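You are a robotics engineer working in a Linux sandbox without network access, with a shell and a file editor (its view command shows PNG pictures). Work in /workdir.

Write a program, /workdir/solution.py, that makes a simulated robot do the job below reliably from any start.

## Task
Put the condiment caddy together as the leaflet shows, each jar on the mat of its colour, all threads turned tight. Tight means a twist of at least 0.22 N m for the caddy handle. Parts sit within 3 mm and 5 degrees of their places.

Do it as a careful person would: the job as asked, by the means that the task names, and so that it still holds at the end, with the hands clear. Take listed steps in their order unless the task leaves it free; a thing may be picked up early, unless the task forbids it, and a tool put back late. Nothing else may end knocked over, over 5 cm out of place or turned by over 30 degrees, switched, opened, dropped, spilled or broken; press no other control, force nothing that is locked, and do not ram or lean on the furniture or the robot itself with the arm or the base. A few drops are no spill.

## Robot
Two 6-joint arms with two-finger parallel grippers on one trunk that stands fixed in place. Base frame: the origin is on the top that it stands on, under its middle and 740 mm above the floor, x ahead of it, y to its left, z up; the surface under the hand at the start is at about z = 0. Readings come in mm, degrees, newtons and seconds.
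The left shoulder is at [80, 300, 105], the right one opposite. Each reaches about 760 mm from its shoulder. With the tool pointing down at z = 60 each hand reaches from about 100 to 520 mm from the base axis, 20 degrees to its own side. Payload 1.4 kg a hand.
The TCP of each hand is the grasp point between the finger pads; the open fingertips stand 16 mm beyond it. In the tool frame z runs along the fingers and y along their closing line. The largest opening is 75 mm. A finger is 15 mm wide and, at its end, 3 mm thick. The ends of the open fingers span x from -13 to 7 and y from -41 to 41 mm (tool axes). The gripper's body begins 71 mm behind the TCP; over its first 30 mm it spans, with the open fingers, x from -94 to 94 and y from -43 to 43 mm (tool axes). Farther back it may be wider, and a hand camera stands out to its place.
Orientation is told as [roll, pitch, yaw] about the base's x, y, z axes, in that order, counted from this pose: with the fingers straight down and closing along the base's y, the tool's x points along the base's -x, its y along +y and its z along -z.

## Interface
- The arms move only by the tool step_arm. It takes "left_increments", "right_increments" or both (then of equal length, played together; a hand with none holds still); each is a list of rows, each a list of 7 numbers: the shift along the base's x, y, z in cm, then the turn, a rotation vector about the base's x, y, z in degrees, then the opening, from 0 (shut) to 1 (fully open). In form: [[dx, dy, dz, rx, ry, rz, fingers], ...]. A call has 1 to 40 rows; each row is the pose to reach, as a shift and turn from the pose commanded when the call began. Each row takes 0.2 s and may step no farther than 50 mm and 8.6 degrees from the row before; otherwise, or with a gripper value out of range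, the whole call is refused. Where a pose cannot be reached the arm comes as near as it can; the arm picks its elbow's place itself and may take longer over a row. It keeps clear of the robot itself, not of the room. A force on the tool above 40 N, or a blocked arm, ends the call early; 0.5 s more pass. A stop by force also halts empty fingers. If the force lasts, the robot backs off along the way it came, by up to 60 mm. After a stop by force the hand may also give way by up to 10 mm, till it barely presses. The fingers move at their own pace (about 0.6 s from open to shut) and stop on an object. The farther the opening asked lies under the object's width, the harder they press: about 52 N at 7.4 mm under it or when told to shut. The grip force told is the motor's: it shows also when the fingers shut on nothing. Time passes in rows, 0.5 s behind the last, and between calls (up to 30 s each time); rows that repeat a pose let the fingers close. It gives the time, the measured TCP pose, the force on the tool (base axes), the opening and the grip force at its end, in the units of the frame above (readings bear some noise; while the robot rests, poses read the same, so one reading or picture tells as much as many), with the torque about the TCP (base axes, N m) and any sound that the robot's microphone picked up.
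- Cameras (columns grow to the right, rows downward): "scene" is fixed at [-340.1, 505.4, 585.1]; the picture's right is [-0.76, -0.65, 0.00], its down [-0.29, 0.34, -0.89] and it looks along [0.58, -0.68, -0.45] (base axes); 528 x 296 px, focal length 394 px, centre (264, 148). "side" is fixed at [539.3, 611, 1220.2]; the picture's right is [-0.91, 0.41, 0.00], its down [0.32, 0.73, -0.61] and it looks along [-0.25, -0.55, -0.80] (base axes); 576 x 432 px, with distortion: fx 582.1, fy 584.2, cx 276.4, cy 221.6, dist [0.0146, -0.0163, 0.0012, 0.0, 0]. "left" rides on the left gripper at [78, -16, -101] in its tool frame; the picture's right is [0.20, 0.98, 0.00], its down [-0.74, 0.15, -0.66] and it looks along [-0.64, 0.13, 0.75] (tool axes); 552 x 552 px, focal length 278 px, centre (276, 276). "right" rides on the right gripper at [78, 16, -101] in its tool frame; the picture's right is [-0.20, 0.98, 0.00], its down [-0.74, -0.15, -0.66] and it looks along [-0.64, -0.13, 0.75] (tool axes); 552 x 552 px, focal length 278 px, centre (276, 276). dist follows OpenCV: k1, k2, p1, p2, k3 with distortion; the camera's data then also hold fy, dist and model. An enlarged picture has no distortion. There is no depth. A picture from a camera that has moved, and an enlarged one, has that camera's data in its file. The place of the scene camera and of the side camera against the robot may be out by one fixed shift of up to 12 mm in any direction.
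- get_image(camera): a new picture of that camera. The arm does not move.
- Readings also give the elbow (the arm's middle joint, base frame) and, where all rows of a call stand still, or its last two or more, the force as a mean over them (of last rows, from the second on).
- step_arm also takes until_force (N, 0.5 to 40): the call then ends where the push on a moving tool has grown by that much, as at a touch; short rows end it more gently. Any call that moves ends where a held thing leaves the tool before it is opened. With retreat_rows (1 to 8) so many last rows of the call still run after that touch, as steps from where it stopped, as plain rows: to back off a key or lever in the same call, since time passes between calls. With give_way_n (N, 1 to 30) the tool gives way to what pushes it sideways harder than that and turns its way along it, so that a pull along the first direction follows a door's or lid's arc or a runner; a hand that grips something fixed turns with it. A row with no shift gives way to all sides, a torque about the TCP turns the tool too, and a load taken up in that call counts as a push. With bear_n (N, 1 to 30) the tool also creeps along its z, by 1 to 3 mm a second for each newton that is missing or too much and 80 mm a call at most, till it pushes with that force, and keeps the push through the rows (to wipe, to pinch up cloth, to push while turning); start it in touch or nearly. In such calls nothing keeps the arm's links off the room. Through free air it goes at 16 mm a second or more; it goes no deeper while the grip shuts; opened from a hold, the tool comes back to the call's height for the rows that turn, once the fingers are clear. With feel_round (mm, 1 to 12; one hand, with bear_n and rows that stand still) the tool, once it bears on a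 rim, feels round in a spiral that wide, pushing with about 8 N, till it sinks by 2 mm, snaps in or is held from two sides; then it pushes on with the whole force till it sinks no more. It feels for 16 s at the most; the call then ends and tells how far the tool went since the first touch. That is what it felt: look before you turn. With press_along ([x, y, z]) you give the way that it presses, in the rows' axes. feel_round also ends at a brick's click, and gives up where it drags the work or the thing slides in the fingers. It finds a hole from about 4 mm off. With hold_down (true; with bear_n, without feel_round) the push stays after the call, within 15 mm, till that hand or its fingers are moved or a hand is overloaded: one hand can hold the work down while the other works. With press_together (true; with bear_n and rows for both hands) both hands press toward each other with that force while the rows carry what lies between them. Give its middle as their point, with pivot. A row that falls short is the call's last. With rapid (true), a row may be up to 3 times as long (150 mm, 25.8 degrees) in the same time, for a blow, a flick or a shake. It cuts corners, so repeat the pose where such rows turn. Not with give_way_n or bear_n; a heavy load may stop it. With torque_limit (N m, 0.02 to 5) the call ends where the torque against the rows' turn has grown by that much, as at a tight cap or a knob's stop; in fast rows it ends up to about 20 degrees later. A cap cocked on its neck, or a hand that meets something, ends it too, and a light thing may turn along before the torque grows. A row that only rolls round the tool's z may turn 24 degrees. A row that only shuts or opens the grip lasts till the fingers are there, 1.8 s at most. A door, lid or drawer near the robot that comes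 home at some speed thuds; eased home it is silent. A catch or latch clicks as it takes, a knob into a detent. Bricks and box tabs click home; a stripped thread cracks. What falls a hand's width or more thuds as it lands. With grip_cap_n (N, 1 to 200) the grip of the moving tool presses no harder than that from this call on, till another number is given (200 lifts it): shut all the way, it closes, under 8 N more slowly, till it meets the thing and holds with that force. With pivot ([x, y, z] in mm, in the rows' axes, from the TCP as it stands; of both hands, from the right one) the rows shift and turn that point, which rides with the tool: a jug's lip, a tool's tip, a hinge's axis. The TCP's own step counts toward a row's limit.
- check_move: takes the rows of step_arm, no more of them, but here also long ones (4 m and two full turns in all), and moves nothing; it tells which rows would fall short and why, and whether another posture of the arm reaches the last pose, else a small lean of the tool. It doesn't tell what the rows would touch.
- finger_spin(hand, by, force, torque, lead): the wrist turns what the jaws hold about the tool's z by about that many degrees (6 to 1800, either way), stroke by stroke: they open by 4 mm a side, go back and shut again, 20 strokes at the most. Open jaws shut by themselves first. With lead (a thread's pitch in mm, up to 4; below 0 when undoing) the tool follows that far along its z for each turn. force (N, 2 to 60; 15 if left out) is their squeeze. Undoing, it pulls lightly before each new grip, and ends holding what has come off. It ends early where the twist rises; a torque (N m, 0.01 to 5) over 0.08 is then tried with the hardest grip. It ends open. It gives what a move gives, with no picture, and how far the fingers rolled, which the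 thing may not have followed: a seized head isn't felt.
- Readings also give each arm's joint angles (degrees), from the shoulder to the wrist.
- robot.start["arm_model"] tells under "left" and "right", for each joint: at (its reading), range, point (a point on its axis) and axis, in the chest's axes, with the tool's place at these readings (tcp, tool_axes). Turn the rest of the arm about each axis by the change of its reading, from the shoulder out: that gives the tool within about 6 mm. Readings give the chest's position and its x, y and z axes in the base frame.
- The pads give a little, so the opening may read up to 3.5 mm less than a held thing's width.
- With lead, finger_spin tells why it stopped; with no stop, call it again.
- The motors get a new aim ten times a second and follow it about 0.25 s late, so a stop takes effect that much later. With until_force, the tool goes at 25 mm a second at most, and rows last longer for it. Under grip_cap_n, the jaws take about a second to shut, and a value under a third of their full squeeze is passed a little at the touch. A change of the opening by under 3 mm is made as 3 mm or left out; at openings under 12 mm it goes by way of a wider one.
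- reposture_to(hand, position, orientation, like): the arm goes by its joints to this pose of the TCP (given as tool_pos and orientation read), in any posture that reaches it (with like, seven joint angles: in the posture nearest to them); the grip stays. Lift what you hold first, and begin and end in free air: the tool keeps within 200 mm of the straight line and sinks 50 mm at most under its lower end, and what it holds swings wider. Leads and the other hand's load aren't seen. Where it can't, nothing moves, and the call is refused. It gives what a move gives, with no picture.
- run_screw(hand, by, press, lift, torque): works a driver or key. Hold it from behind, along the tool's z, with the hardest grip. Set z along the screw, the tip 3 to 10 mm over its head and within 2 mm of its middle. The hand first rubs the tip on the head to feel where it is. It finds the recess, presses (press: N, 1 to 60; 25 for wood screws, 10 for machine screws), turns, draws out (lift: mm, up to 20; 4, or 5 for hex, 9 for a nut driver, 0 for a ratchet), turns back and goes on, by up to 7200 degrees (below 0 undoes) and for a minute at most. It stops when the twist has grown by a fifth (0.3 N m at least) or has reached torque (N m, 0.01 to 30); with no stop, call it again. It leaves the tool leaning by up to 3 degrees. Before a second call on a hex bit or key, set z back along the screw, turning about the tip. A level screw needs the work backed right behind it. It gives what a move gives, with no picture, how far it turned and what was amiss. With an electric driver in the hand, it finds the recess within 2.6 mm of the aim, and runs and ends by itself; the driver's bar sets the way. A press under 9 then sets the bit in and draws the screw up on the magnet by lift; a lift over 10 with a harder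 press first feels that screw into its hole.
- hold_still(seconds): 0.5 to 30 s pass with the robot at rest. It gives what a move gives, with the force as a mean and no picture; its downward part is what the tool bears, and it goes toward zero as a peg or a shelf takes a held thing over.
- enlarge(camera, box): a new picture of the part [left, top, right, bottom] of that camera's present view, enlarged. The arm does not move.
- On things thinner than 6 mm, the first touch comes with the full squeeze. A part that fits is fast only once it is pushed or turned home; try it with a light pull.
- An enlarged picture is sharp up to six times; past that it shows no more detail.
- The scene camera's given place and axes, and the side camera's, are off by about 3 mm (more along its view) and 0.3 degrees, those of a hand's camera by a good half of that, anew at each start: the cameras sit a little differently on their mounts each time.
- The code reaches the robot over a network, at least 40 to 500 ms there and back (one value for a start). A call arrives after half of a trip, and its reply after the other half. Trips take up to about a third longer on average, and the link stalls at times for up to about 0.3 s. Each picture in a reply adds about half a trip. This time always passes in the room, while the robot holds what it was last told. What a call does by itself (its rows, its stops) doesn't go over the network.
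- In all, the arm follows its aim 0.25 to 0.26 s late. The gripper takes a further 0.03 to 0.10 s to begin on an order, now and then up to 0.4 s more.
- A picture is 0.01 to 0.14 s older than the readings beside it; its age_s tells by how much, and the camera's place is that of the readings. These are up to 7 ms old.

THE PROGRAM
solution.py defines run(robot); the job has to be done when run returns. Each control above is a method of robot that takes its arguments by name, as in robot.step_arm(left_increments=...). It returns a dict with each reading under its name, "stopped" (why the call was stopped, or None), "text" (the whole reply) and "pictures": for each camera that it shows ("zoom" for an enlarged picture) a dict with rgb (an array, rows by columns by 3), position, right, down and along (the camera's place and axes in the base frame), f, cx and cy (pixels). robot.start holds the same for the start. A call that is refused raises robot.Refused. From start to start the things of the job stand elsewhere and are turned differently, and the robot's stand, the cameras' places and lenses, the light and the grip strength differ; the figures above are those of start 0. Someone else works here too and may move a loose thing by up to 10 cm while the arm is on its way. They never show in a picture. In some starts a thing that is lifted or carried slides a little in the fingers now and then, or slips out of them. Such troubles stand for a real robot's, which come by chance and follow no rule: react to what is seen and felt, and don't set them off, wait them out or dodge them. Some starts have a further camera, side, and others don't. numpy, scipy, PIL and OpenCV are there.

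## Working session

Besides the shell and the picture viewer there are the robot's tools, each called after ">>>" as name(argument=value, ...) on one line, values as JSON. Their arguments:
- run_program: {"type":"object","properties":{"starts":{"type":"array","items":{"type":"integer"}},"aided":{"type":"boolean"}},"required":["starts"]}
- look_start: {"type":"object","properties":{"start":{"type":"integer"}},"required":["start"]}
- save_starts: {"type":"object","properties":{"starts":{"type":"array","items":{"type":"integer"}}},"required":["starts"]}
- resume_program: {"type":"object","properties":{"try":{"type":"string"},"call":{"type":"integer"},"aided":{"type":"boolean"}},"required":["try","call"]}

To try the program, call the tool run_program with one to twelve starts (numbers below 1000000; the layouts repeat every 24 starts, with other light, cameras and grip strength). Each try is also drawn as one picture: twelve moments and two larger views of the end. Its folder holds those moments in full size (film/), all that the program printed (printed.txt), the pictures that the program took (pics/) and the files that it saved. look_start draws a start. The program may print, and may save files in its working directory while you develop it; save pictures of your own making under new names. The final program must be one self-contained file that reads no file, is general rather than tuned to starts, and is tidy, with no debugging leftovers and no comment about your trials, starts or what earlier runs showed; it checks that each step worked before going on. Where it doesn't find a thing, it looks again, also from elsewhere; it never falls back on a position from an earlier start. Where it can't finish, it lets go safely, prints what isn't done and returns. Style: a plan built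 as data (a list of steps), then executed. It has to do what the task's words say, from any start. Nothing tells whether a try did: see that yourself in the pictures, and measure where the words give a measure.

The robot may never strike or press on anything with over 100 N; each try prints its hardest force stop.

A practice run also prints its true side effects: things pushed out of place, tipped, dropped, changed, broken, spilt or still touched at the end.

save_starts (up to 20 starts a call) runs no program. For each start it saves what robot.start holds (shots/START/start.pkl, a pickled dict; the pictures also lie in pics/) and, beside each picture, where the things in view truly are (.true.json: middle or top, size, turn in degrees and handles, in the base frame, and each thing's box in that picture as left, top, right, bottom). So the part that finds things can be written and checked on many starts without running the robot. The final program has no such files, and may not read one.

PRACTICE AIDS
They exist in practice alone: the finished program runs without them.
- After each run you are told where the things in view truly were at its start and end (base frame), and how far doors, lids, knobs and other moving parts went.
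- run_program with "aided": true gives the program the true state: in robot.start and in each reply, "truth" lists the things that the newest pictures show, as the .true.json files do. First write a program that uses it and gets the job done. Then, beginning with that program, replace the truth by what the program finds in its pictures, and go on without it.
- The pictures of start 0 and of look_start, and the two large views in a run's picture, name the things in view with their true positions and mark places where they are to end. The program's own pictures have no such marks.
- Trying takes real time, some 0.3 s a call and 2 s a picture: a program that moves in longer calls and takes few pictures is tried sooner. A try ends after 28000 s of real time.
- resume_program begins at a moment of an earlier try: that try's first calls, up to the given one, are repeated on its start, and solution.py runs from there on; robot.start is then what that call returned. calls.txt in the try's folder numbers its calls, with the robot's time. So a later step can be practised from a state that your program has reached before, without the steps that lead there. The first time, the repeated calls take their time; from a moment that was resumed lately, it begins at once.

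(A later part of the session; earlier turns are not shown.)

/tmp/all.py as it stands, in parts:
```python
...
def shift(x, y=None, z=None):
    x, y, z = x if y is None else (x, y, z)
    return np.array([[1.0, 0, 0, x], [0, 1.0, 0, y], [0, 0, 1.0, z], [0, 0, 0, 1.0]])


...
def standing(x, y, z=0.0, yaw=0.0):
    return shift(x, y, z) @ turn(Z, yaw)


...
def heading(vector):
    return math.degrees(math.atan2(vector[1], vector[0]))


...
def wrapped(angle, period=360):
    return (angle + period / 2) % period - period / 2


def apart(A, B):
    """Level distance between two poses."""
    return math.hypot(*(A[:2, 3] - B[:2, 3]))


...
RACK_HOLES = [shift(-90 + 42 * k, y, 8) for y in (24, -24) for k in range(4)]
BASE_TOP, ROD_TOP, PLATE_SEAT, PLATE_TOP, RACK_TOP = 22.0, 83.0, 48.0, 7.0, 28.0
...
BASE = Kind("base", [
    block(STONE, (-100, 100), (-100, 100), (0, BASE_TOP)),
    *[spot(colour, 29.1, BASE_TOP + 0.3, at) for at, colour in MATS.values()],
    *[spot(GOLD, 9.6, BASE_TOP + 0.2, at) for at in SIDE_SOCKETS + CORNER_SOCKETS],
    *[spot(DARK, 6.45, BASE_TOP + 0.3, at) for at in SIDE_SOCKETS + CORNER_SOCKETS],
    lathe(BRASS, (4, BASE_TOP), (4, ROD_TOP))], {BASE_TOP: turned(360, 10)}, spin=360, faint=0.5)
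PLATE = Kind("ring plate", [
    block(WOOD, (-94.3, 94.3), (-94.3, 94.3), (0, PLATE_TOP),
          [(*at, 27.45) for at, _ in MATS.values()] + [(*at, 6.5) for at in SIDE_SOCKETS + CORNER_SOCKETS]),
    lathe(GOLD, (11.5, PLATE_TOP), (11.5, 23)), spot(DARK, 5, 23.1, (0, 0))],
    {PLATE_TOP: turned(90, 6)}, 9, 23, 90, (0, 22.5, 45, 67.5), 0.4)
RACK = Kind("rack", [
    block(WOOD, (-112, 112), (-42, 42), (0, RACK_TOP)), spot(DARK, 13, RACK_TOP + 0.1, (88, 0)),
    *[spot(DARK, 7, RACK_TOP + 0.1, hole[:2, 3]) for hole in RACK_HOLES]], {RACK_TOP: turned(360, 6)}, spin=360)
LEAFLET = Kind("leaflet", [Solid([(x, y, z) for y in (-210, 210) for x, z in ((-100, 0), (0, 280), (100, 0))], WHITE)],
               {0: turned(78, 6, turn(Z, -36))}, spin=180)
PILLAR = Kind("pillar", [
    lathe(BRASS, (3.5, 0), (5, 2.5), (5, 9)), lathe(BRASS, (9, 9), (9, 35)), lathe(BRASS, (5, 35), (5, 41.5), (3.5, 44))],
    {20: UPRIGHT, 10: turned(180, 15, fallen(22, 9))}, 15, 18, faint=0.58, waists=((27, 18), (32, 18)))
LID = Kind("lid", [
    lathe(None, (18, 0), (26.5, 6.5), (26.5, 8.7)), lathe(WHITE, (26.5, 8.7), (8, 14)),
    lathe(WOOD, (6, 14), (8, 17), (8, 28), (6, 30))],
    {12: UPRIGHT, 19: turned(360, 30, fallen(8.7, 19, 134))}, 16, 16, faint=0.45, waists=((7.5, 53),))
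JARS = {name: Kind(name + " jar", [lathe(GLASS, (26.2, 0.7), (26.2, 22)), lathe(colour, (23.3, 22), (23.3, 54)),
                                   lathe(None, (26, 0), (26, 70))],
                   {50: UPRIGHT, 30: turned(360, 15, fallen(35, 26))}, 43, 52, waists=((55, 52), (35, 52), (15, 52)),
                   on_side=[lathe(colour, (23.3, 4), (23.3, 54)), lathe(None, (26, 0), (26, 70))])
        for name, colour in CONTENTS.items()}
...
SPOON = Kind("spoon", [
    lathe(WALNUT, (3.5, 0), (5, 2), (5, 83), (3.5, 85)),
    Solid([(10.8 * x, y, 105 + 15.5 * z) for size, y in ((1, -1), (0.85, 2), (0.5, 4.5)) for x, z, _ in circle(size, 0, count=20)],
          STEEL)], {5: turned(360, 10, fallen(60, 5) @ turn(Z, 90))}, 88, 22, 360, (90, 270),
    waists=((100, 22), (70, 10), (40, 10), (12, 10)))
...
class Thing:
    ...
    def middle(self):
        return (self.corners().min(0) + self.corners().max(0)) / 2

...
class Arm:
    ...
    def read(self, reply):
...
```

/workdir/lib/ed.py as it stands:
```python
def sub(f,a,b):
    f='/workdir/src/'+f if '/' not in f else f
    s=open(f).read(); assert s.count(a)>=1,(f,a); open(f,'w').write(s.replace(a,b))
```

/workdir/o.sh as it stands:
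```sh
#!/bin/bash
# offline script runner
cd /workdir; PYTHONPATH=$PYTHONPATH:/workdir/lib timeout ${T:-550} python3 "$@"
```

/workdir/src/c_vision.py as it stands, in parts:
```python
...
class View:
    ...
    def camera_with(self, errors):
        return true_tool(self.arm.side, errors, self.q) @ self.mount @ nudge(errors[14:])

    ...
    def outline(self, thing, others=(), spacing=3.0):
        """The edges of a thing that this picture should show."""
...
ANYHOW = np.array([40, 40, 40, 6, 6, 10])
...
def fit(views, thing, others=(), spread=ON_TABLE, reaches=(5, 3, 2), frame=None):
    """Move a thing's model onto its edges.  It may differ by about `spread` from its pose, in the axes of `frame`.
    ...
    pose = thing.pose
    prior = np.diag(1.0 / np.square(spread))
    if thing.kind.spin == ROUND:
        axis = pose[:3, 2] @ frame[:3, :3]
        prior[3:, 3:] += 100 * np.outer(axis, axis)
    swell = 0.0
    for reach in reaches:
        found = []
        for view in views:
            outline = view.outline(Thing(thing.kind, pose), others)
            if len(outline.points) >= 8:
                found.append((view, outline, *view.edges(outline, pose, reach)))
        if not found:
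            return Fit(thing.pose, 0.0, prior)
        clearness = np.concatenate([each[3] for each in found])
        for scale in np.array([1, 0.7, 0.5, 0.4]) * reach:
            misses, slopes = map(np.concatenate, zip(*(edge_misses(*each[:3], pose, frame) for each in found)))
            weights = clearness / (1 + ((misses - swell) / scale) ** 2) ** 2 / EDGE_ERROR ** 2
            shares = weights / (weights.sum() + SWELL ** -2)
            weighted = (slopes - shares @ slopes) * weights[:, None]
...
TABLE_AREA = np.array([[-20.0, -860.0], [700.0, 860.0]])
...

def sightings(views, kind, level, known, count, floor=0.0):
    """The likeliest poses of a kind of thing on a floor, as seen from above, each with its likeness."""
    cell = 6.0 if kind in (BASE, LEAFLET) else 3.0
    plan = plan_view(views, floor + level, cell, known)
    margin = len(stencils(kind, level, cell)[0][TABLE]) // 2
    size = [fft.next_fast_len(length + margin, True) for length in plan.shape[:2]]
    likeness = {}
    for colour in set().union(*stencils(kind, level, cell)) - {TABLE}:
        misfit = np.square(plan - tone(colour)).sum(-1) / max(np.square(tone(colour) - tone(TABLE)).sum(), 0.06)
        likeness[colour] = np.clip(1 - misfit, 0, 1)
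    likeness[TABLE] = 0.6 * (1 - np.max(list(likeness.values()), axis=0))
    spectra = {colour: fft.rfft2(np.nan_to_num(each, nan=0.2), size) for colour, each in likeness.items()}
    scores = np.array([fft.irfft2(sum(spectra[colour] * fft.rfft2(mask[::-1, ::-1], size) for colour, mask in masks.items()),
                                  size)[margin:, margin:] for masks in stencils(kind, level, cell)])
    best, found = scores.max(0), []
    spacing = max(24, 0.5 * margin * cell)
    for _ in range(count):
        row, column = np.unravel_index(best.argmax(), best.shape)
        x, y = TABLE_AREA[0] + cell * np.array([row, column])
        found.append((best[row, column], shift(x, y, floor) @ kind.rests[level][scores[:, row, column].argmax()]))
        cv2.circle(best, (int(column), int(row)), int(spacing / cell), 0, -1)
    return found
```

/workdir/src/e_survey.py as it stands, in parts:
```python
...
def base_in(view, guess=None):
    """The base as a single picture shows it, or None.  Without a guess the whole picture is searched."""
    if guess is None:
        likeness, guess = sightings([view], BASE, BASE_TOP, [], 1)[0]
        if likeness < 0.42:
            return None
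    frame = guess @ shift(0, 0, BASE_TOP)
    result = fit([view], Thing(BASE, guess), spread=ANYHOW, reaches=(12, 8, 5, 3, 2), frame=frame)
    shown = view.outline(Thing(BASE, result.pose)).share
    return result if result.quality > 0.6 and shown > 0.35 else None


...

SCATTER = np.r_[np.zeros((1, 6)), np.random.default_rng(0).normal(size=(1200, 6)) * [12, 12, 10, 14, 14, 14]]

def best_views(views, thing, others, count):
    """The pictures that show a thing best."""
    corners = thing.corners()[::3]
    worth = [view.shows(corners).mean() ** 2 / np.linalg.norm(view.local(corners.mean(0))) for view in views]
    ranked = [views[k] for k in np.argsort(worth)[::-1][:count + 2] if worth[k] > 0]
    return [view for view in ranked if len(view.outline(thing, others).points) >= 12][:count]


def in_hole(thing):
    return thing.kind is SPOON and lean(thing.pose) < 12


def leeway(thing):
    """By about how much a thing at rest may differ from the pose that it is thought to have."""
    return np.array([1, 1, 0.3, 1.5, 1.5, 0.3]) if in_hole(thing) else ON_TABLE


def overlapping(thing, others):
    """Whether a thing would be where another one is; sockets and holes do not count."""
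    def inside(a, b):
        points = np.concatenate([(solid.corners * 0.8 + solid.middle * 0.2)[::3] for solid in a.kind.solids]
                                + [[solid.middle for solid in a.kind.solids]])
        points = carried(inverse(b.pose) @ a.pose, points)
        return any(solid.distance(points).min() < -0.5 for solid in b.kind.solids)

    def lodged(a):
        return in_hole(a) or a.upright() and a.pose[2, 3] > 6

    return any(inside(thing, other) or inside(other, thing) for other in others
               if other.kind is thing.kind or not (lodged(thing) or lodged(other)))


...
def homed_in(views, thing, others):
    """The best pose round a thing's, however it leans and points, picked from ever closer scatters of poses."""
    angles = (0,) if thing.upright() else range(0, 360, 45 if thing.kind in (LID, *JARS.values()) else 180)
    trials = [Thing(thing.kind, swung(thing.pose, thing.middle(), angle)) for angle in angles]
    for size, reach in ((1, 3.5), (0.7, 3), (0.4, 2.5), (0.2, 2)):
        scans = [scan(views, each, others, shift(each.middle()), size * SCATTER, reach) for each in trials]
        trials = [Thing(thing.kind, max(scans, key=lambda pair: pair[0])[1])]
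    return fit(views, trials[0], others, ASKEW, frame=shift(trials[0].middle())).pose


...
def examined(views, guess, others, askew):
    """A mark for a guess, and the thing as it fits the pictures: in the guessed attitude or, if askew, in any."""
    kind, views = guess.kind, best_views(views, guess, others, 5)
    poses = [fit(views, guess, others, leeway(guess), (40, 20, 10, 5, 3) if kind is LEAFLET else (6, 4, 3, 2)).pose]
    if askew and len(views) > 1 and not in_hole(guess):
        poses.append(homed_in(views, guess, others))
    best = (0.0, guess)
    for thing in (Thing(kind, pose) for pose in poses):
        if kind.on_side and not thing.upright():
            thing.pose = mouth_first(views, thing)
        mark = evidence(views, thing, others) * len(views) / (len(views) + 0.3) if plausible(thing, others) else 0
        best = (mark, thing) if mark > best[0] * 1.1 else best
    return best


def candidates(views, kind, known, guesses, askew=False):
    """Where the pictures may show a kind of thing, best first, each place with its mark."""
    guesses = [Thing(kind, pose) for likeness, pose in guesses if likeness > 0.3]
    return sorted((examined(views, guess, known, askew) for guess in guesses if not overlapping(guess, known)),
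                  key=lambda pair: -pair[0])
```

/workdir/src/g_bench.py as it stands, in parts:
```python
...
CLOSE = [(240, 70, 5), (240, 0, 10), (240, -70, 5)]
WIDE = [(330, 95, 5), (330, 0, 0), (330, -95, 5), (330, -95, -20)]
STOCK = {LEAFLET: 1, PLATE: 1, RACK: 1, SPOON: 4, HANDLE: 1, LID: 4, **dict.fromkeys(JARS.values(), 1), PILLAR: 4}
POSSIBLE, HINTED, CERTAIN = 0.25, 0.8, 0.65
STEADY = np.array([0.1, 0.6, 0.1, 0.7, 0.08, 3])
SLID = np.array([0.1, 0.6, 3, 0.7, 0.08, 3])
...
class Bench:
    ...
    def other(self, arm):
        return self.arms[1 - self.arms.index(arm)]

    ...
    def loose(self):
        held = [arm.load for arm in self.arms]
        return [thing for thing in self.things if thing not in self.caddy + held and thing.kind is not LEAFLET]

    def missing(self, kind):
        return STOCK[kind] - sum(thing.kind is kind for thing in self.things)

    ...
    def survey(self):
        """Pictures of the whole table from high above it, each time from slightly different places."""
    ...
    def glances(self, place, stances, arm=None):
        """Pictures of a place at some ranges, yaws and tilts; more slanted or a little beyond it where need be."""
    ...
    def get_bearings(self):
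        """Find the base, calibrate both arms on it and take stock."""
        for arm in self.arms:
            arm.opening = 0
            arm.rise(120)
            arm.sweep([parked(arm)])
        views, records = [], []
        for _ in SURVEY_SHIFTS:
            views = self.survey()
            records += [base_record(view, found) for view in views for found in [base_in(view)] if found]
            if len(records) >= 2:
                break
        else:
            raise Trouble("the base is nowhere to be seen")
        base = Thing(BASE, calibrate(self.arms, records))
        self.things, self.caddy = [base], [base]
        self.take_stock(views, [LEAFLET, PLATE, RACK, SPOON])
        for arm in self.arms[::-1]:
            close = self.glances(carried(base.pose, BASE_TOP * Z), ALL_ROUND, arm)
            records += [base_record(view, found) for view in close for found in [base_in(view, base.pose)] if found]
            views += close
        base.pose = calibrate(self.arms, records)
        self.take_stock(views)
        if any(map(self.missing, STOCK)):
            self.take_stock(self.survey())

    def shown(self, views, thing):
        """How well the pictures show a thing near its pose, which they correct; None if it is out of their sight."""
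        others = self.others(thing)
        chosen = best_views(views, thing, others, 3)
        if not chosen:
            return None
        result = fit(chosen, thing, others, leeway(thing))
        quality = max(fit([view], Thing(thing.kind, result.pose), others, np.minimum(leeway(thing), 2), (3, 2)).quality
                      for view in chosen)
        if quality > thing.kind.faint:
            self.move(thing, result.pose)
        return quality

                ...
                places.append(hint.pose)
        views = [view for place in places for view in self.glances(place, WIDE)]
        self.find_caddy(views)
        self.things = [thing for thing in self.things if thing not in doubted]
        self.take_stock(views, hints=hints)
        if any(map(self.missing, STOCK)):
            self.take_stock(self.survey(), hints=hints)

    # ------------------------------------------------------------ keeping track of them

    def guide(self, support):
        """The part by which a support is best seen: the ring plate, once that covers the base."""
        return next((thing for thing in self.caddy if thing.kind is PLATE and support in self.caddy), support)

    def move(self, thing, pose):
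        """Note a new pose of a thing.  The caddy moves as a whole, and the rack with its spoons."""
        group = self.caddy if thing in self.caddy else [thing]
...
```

View /workdir/pics/m1.png

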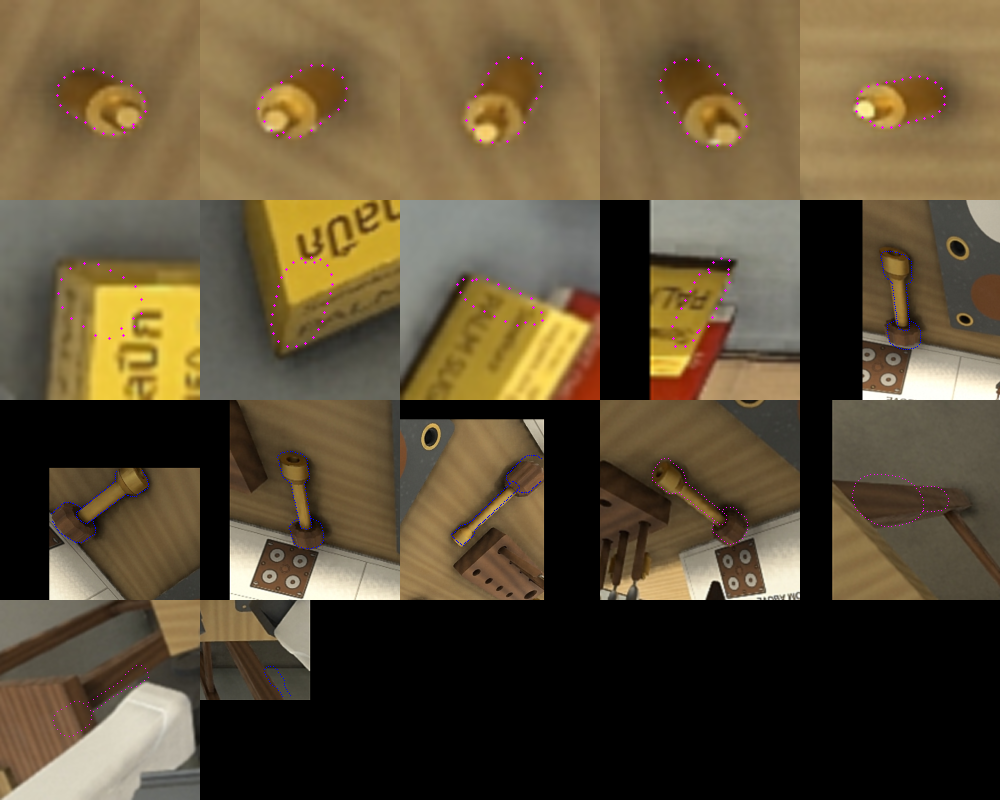

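```bash
cd /workdir && grep -h "DROPPED\|LANDED\|FAILED" runs/026_start*/log.txt | cut -c1-130
```

```text
[185] DROPPED green jar from [ 272.1 -222.1   70.8] rel base [-44.  43.] w0
[220] DROPPED brown jar from [ 358.9 -219.9   59.4] rel base [43. 44.] w0
[220] LANDED sugar jar [168.0, 82.0, 35.0] rel [-145.  348.   38.] tilt 0
[220] LANDED fish sauce jar [361.0, -220.0, 57.0] rel [45. 44. 58.] tilt 0
[251] DROPPED red jar from [ 271.8 -331.4  112.5] rel base [-45. -66.] w0
[251] LANDED chilli flake jar [253.0, -410.0, 35.0] rel [ -65. -144.   35.] tilt 0
[251] LANDED sugar jar [168.0, 82.0, 35.0] rel [-145.  349.   38.] tilt 0
[366] DROPPED lid from [ 370.2 -316.   254.8] rel base [ 54. -51.] w0
[507] FAILED lid on the white jar
[540] DROPPED spoon from [ 429.7 -366.8  149.4] rel base [ 110. -104.] w0
[540] LANDED condiment spoon [435.0, -436.0, 31.0] rel [ 115. -173.   31.] tilt 80
[693] FAILED spoon 2
[96] DROPPED pillar from [ 429.8 -338.7  182.4] rel base [-260. -129.] w0
[96] LANDED brass pillar [391.0, -411.0, 50.0] rel [-340. -109.   50.] tilt 0
[511] FAILED pillar 4
[235] DROPPED ring plate from [399.2 317.7 150.8] rel base [-163.   83.] w0
[235] LANDED ring plate [372.0, 403.0, 16.0] rel [-248.   56.   16.] tilt 3
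[235] LANDED jar lid [309.0, 413.0, 17.0] rel [-258.   -8.   17.] tilt 6
[502] FAILED ring plate
[101] DROPPED pillar from [235.7  87.   48.2] rel base [84.  1.] w0
[101] LANDED brass pillar [309.0, 175.0, 9.0] rel [184. -55.   9.] tilt 90
[142] DROPPED pillar from [ 357.2 -227.   143.1] rel base [-202. -176.] w0
[142] LANDED brass pillar [353.0, -281.0, 37.0] rel [-256. -182.   37.] tilt 90
[575] FAILED pillar 3
[192] DROPPED ring plate from [419.7 -26.  231.3] rel base [-82.  90.] w0
[192] LANDED ring plate [431.0, 20.0, 29.0] rel [-127.  105.   29.] tilt 11
[192] LANDED brass pillar [311.0, -42.0, 31.0] rel [-77. -20.  31.] tilt 90
[248] DROPPED green jar from [380.6 -68.2  62.4] rel base [-44.  45.] w0
[248] LANDED brass pillar [311.0, -42.0, 31.0] rel [-77. -21.  31.] tilt 90
[280] DROPPED brown jar from [307.2 211.  111.6] rel base [-328.    1.] w0
[280] LANDED brass pillar [311.0, -42.0, 31.0] rel [-76. -21.  31.] tilt 90
[280] LANDED sugar jar [229.0, 76.0, 35.0] rel [-202.  -90.   35.] tilt 0
[280] LANDED fish sauce jar [356.0, 345.0, 26.0] rel [-457.   63.   26.] tilt 90
[280] LANDED jar lid [307.0, 119.0, 15.0] rel [-237.   -9.   15.] tilt 0
[352] DROPPED red jar from [ 234.1 -302.3   56.7] rel base [ 175. -123.] w0
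[352] LANDED brass pillar [311.0, -42.0, 31.0] rel [-77. -21.  31.] tilt 90
[352] LANDED chilli flake jar [234.0, -304.0, 35.0] rel [ 176. -124.   36.] tilt 0
[352] LANDED jar lid [294.0, -577.0, 15.0] rel [454. -91.  16.] tilt 0
[403] DROPPED white jar from [ 301.5 -161.9   64.2] rel base [ 43. -42.] w0
[403] LANDED brass pillar [311.0, -42.0, 31.0] rel [-76. -20.  32.] tilt 90
[403] LANDED sugar jar [300.0, -167.0, 57.0] rel [ 48. -44.  57.] tilt 0
[452] DROPPED lid from [ 342.9 -539.4  179.4] rel base [422. -40.] w0
[452] LANDED brass pillar [311.0, -42.0, 31.0] rel [-76. -20.  32.] tilt 90
[452] LANDED jar lid [314.0, -608.0, 15.0] rel [487. -77.  14.] tilt 0
[500] DROPPED lid from [249.1  79.  134.4] rel base [-204.  -68.] w0
[500] LANDED brass pillar [311.0, -42.0, 31.0] rel [-77. -20.  31.] tilt 90
[500] LANDED jar lid [314.0, -608.0, 15.0] rel [486. -78.  17.] tilt 0
[500] LANDED jar lid [201.0, 191.0, 15.0] rel [-320. -104.   15.] tilt 0
[618] FAILED lid on the white jar
[651] DROPPED spoon from [ 443.7 -463.2  197.3] rel base [356.  67.] w0
[651] LANDED brass pillar [311.0, -42.0, 31.0] rel [-77. -20.  31.] tilt 90
[651] LANDED jar lid [314.0, -608.0, 15.0] rel [486. -77.  13.] tilt 0
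[651] LANDED condiment spoon [297.0, -438.0, 5.0] rel [315. -76.   3.] tilt 90
[97] DROPPED pillar from [288.9  61.5 100.6] rel base [204. -68.] w0
[97] LANDED brass pillar [285.0, 4.0, 9.0] rel [261. -80.   9.] tilt 90
[240] DROPPED ring plate from [355.9 476.  147.4] rel base [-197.   53.] w0
[240] LANDED ring plate [440.0, 512.0, 51.0] rel [-222.  141.   51.] tilt 26
[240] LANDED sugar jar [343.0, 537.0, 35.0] rel [-260.   49.   35.] tilt 0
[507] FAILED ring plate
[180] DROPPED ring plate from [244.1 218.6 257.5] rel base [11. -1.] w0
[180] LANDED ring plate [352.0, 255.0, 30.0] rel [120.  32.  31.] tilt 10
[224] DROPPED green jar from [186.6 263.6  61.1] rel base [-45.  44.] w0
[258] DROPPED brown jar from [274.5 264.3  74.6] rel base [44. 43.] w0
[258] LANDED fish sauce jar [277.0, 264.0, 57.0] rel [47. 43. 57.] tilt 0
[293] DROPPED red jar from [187.7 173.9  63.6] rel base [-45. -44.] w0
[293] LANDED chilli flake jar [190.0, 177.0, 57.0] rel [-42. -41.  56.] tilt 0
[324] DROPPED white jar from [427.  157.2 114.1] rel base [193. -66.] w0
[324] LANDED sugar jar [479.0, 169.0, 35.0] rel [245. -55.  36.] tilt 0
[463] DROPPED spoon from [ 404.8 -146.9   65.5] rel base [ 163. -370.] w0
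[463] LANDED condiment spoon [404.0, -147.0, 69.0] rel [ 163. -370.   70.] tilt 0
[518] DROPPED spoon from [317.4 161.8 190. ] rel base [ 84. -60.] w0
[518] LANDED condiment spoon [355.0, 177.0, 5.0] rel [122. -45.   5.] tilt 90
[681] FAILED spoon 3
[868] FAILED spoon 4
[128] DROPPED pillar from [ 259.1 -195.4   78. ] rel base [  1. -83.] w0
[128] LANDED brass pillar [127.0, -147.0, 9.0] rel [ -55. -212.   10.] tilt 90
[231] DROPPED green jar from [ 242.3 -569.6  215.2] rel base [ 373. -121.] w0
[336] DROPPED lid from [ 381.6 -142.7  107. ] rel base [-44.  45.] w0
[371] DROPPED lid from [ 385.5 -231.1   98.5] rel base [44. 43.] w0
[371] LANDED jar lid [386.0, -231.0, 100.0] rel [44. 44. 99.] tilt 0
[403] DROPPED lid from [ 291.7 -148.2  114.6] rel base [-45. -45.] w0
[403] LANDED jar lid [293.0, -146.0, 104.0] rel [-47. -44. 104.] tilt 14
[443] DROPPED lid from [ 499.2 -672.8  115.3] rel base [492. 131.] w0
[443] LANDED jar lid [492.0, -664.0, 15.0] rel [483. 124.  13.] tilt 0
[524] FAILED lid on the white jar
[537] DROPPED spoon from [ 448.1 -265.8  140.5] rel base [ 82. 104.] w0
[537] LANDED jar lid [492.0, -664.0, 15.0] rel [483. 124.  14.] tilt 0
[537] LANDED condiment spoon [363.0, -358.0, 5.0] rel [169.  14.   4.] tilt 90
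[582] DROPPED spoon from [ 264.9 -278.2   78. ] rel base [ 83. -80.] w0
[582] LANDED jar lid [492.0, -664.0, 15.0] rel [481. 125.  16.] tilt 0
[582] LANDED condiment spoon [197.0, -289.0, 23.0] rel [  90. -148.   24.] tilt 94
[741] FAILED spoon 2
```

```bash
cd /workdir && cat > /tmp/e.py <<'EOF'
from ed import sub
import re
# sightings: filter inside
sub('c_vision.py','''def sightings(views, kind, level, known, count, floor=0.0):
    """The likeliest poses of a kind of thing on a floor, as seen from above, each with its likeness."""''','''def sightings(views, kind, level, known, count, floor=0.0, least=0.3):
    """The likeliest poses of a kind of thing on a floor, as seen from above."""''')
sub('c_vision.py','''    for _ in range(count):
        row, column = np.unravel_index(best.argmax(), best.shape)
        x, y = TABLE_AREA[0] + cell * np.array([row, column])
        found.append((best[row, column], shift(x, y, floor) @ kind.rests[level][scores[:, row, column].argmax()]))''','''    while len(found) < count and best.max() > least:
        row, column = np.unravel_index(best.argmax(), best.shape)
        x, y = TABLE_AREA[0] + cell * np.array([row, column])
        found.append(shift(x, y, floor) @ kind.rests[level][scores[:, row, column].argmax()])''')
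sub('e_survey.py','''    if guess is None:
        likeness, guess = sightings([view], BASE, BASE_TOP, [], 1)[0]
        if likeness < 0.42:
            return None
    frame = guess @ shift(0, 0, BASE_TOP)
    result = fit([view], Thing(BASE, guess), spread=ANYHOW, reaches=(12, 8, 5, 3, 2), frame=frame)
    shown = view.outline(Thing(BASE, result.pose)).share
    return result if result.quality > 0.6 and shown > 0.35 else None
''','''    for pose in sightings([view], BASE, BASE_TOP, [], 1, least=0.42) if guess is None else [guess]:
        result = fit([view], Thing(BASE, pose), spread=ANYHOW, reaches=(12, 8, 5, 3, 2), frame=pose @ shift(0, 0, BASE_TOP))
        if result.quality > 0.6 and view.outline(Thing(BASE, result.pose)).share > 0.35:
            return result
    return None
''')
sub('e_survey.py','''"""Whether a thing would be where another one is; sockets and holes do not count."""''','''"""Whether a thing would be where another one is; sockets, holes and the hollow leaflet do not count."""''')
sub('e_survey.py','''if other.kind is thing.kind or not (lodged(thing) or lodged(other)))''','''if other.kind is thing.kind or not (lodged(thing) or lodged(other) or other.kind is LEAFLET))''')
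sub('e_survey.py','''    if askew and len(views) > 1 and not in_hole(guess):''','''    if askew and len(views) > 1 and not in_hole(guess) and kind not in JARS.values():''')
sub('e_survey.py','''range(0, 360, 45 if thing.kind in (LID, *JARS.values()) else 180)''','''range(0, 360, 45 if thing.kind is LID else 180)''')
s=open('src/e_survey.py').read(); i=s.index('def candidates(')
s=s[:i]+'''def candidates(views, guesses, known, askew=False):
    """The things that some guesses lead to, best first, each with its mark."""
    marked = [examined(views, guess, known, askew) for guess in guesses if not overlapping(guess, known)]
    return sorted((pair for pair in marked if pair[0] > POSSIBLE), key=lambda pair: -pair[0])
'''
s=s.replace('SCATTER = ','POSSIBLE = 0.25\nSCATTER = ')
open('src/e_survey.py','w').write(s)

s=open('src/g_bench.py').read()
s=s.replace('POSSIBLE, HINTED, CERTAIN = 0.25, 0.8, 0.65\n','FLOORS = (0, 12, BASE_TOP, 40, PLATE_SEAT + PLATE_TOP)\nCLEARER = 0.1\n')
s=s.replace("self.take_stock(views, [LEAFLET, PLATE, RACK, SPOON])","self.look_for(views, [LEAFLET, PLATE, RACK, SPOON])")
s=s.replace('''        self.take_stock(views)
        if any(map(self.missing, STOCK)):
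            self.take_stock(self.survey())
''','''        for view in views:
            view.camera = view.camera_with(view.arm.errors)
        self.take_stock(views)
''')
i=s.index('    def shown(self'); j=s.index('    # ------------------------------------------------------------ keeping track')
s=s[:i]+'''    def shown(self, views, thing, fixed=False):
        """How well pictures show a thing near its pose, which they correct unless it is fixed; 1 if it is out of sight."""
        others = self.others(thing)
        views = best_views(views, thing, others, 3)
        seen = thing if fixed else Thing(thing.kind, fit(views, thing, others, leeway(thing)).pose)
        quality = max((fit([view], seen, others, np.minimum(leeway(thing), 2), (3, 2)).quality for view in views), default=1)
        if quality > thing.kind.faint:
            self.move(thing, seen.pose)
        return quality

    def guesses(self, views, kind, hints):
        """Where a missing thing may be: on the table or in the rack and, if there are hints, there or on other things."""
        floors = FLOORS[:1] if not hints else FLOORS[::2] if kind in JARS.values() else FLOORS
        poses = [pose for floor in floors for level in kind.rests
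                 for pose in sightings(views, kind, level, self.things, 4 if floor else 6 + self.missing(kind), floor)]
        poses += [rack.pose @ hole for rack in self.things if rack.kind is RACK and kind is SPOON for hole in RACK_HOLES]
        return [Thing(kind, pose) for pose in poses + [hint.pose for hint in hints if hint.kind is kind]]

    def look_for(self, views, kinds, hints=()):
        """Add the missing things that show clearly, at once or from close by.  Returns the doubtful ones, with marks."""
        def add_best(ranked):
            ranked[:] = [pair for pair in ranked if not overlapping(pair[1], self.things)]
            if ranked:
                self.things.append(ranked[0][1])
                added.append((*ranked[0], ranked))

        added, doubtful = [], []
        for kind in filter(self.missing, kinds):
            ranked = candidates(views, self.guesses(views, kind, hints), self.things, bool(hints))
            for _ in range(self.missing(kind)):
                add_best(ranked)
        for mark, thing, ranked in added:
            if thing.kind is LEAFLET or not hints and mark > thing.kind.faint + CLEARER:
                continue
            rivals = [thing] + [each for _, each in ranked if each is not thing and overlapping(each, [thing])][:2]
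            close = self.glances(thing.middle(), CLOSE)
            self.things.remove(thing)
            mark, found = (candidates(views + close, rivals, self.things, bool(hints)) or [(0, thing)])[0]
            if mark > thing.kind.faint + CLEARER:
                self.things.append(found)
            else:
                doubtful.append((mark, found))
                ranked[:] = [pair for pair in ranked if not overlapping(pair[1], [thing])]
                add_best(ranked)
        return doubtful

    def take_stock(self, views, hints=()):
        """Forget what has gone from its place, and look for what is missing: in some pictures, then on the whole table."""
        doubtful = []
        for pictures in (lambda: views, self.survey):
            views = pictures()
            self.things = [thing for thing in self.things if thing not in self.loose() or self.shown(views, thing) > POSSIBLE]
            doubtful += self.look_for(views, STOCK, hints)
            if not any(map(self.missing, STOCK)):
                return
        for mark, thing in sorted(doubtful, key=lambda pair: -pair[0]):
            if self.missing(thing.kind) and mark > POSSIBLE and not overlapping(thing, self.things):
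                self.things.append(thing)

    def find_caddy(self, views):
        """Make sure of the caddy's place, and follow it if it has been pushed away."""
        top = self.guide(self.caddy[0])
        if self.shown(views, top) > top.kind.faint + CLEARER:
            return
        others = [thing for thing in self.things if thing not in self.caddy]
        poses = sightings(views, top.kind, min(top.kind.rests), others, 3, top.pose[2, 3])
        marked = [(fit(views, Thing(top.kind, pose), others, reaches=(8, 5, 3, 2)), pose) for pose in poses]
        for found, _ in sorted(marked, key=lambda pair: -pair[0].quality)[:1]:
            before = heading(top.pose[:3, 0])
            if found.quality > top.kind.faint + CLEARER:
                self.move(top, standing(*found.pose[:3, 3], before + wrapped(heading(found.pose[:3, 0]) - before, top.kind.spin)))

    def search(self, doubted, goal):
        """Find some things anew, starting where they were and where they were to go, and see what they have knocked off."""
        hints, places = [*doubted, goal], []
        for hint in hints:
            if all(apart(hint.pose, place) > 120 for place in places):
                places.append(hint.pose)
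        views = [view for place in places for view in self.glances(place[:3, 3] * (1, 1, 0) + 25 * Z, WIDE)]
        self.things = [thing for thing in self.things if thing not in doubted]
        self.find_caddy(views)
        self.take_stock(views, hints)
        exposed = (LID, SPOON) if self.guide(self.caddy[0]).kind is PLATE else (PILLAR,)
        knocked = [part for part in self.caddy if part.kind in exposed and self.shown(views, part, True) < part.kind.faint]
        if knocked:
            self.caddy = [part for part in self.caddy if part not in knocked]
            self.things = [thing for thing in self.things if thing not in knocked]
            self.take_stock(views, knocked)

'''+s[j:]
open('src/g_bench.py','w').write(s)
EOF
./o.sh /tmp/e.py; grep -n "find_caddy" -A14 src/g_bench.py | head -20
```

```text
180:    def find_caddy(self, views):
181-        """Make sure of the caddy's place, and follow it if it has been pushed away."""
182-        top = self.guide(self.caddy[0])
183-        if self.shown(views, top) > top.kind.faint + CLEARER:
184-            return
185-        others = [thing for thing in self.things if thing not in self.caddy]
186-        poses = sightings(views, top.kind, min(top.kind.rests), others, 3, top.pose[2, 3])
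187-        marked = [(fit(views, Thing(top.kind, pose), others, reaches=(8, 5, 3, 2)), pose) for pose in poses]
188-        for found, _ in sorted(marked, key=lambda pair: -pair[0].quality)[:1]:
189-            before = heading(top.pose[:3, 0])
190-            if found.quality > top.kind.faint + CLEARER:
191-                self.move(top, standing(*found.pose[:3, 3], before + wrapped(heading(found.pose[:3, 0]) - before, top.kind.spin)))
192-
193-    def search(self, doubted, goal):
194-        """Find some things anew, starting where they were and where they were to go, and see what they have knocked off."""
--
201:        self.find_caddy(views)
202-        self.take_stock(views, hints)
203-        exposed = (LID, SPOON) if self.guide(self.caddy[0]).kind is PLATE else (PILLAR,)
204-        knocked = [part for part in self.caddy if part.kind in exposed and self.shown(views, part, True) < part.kind.faint]
```

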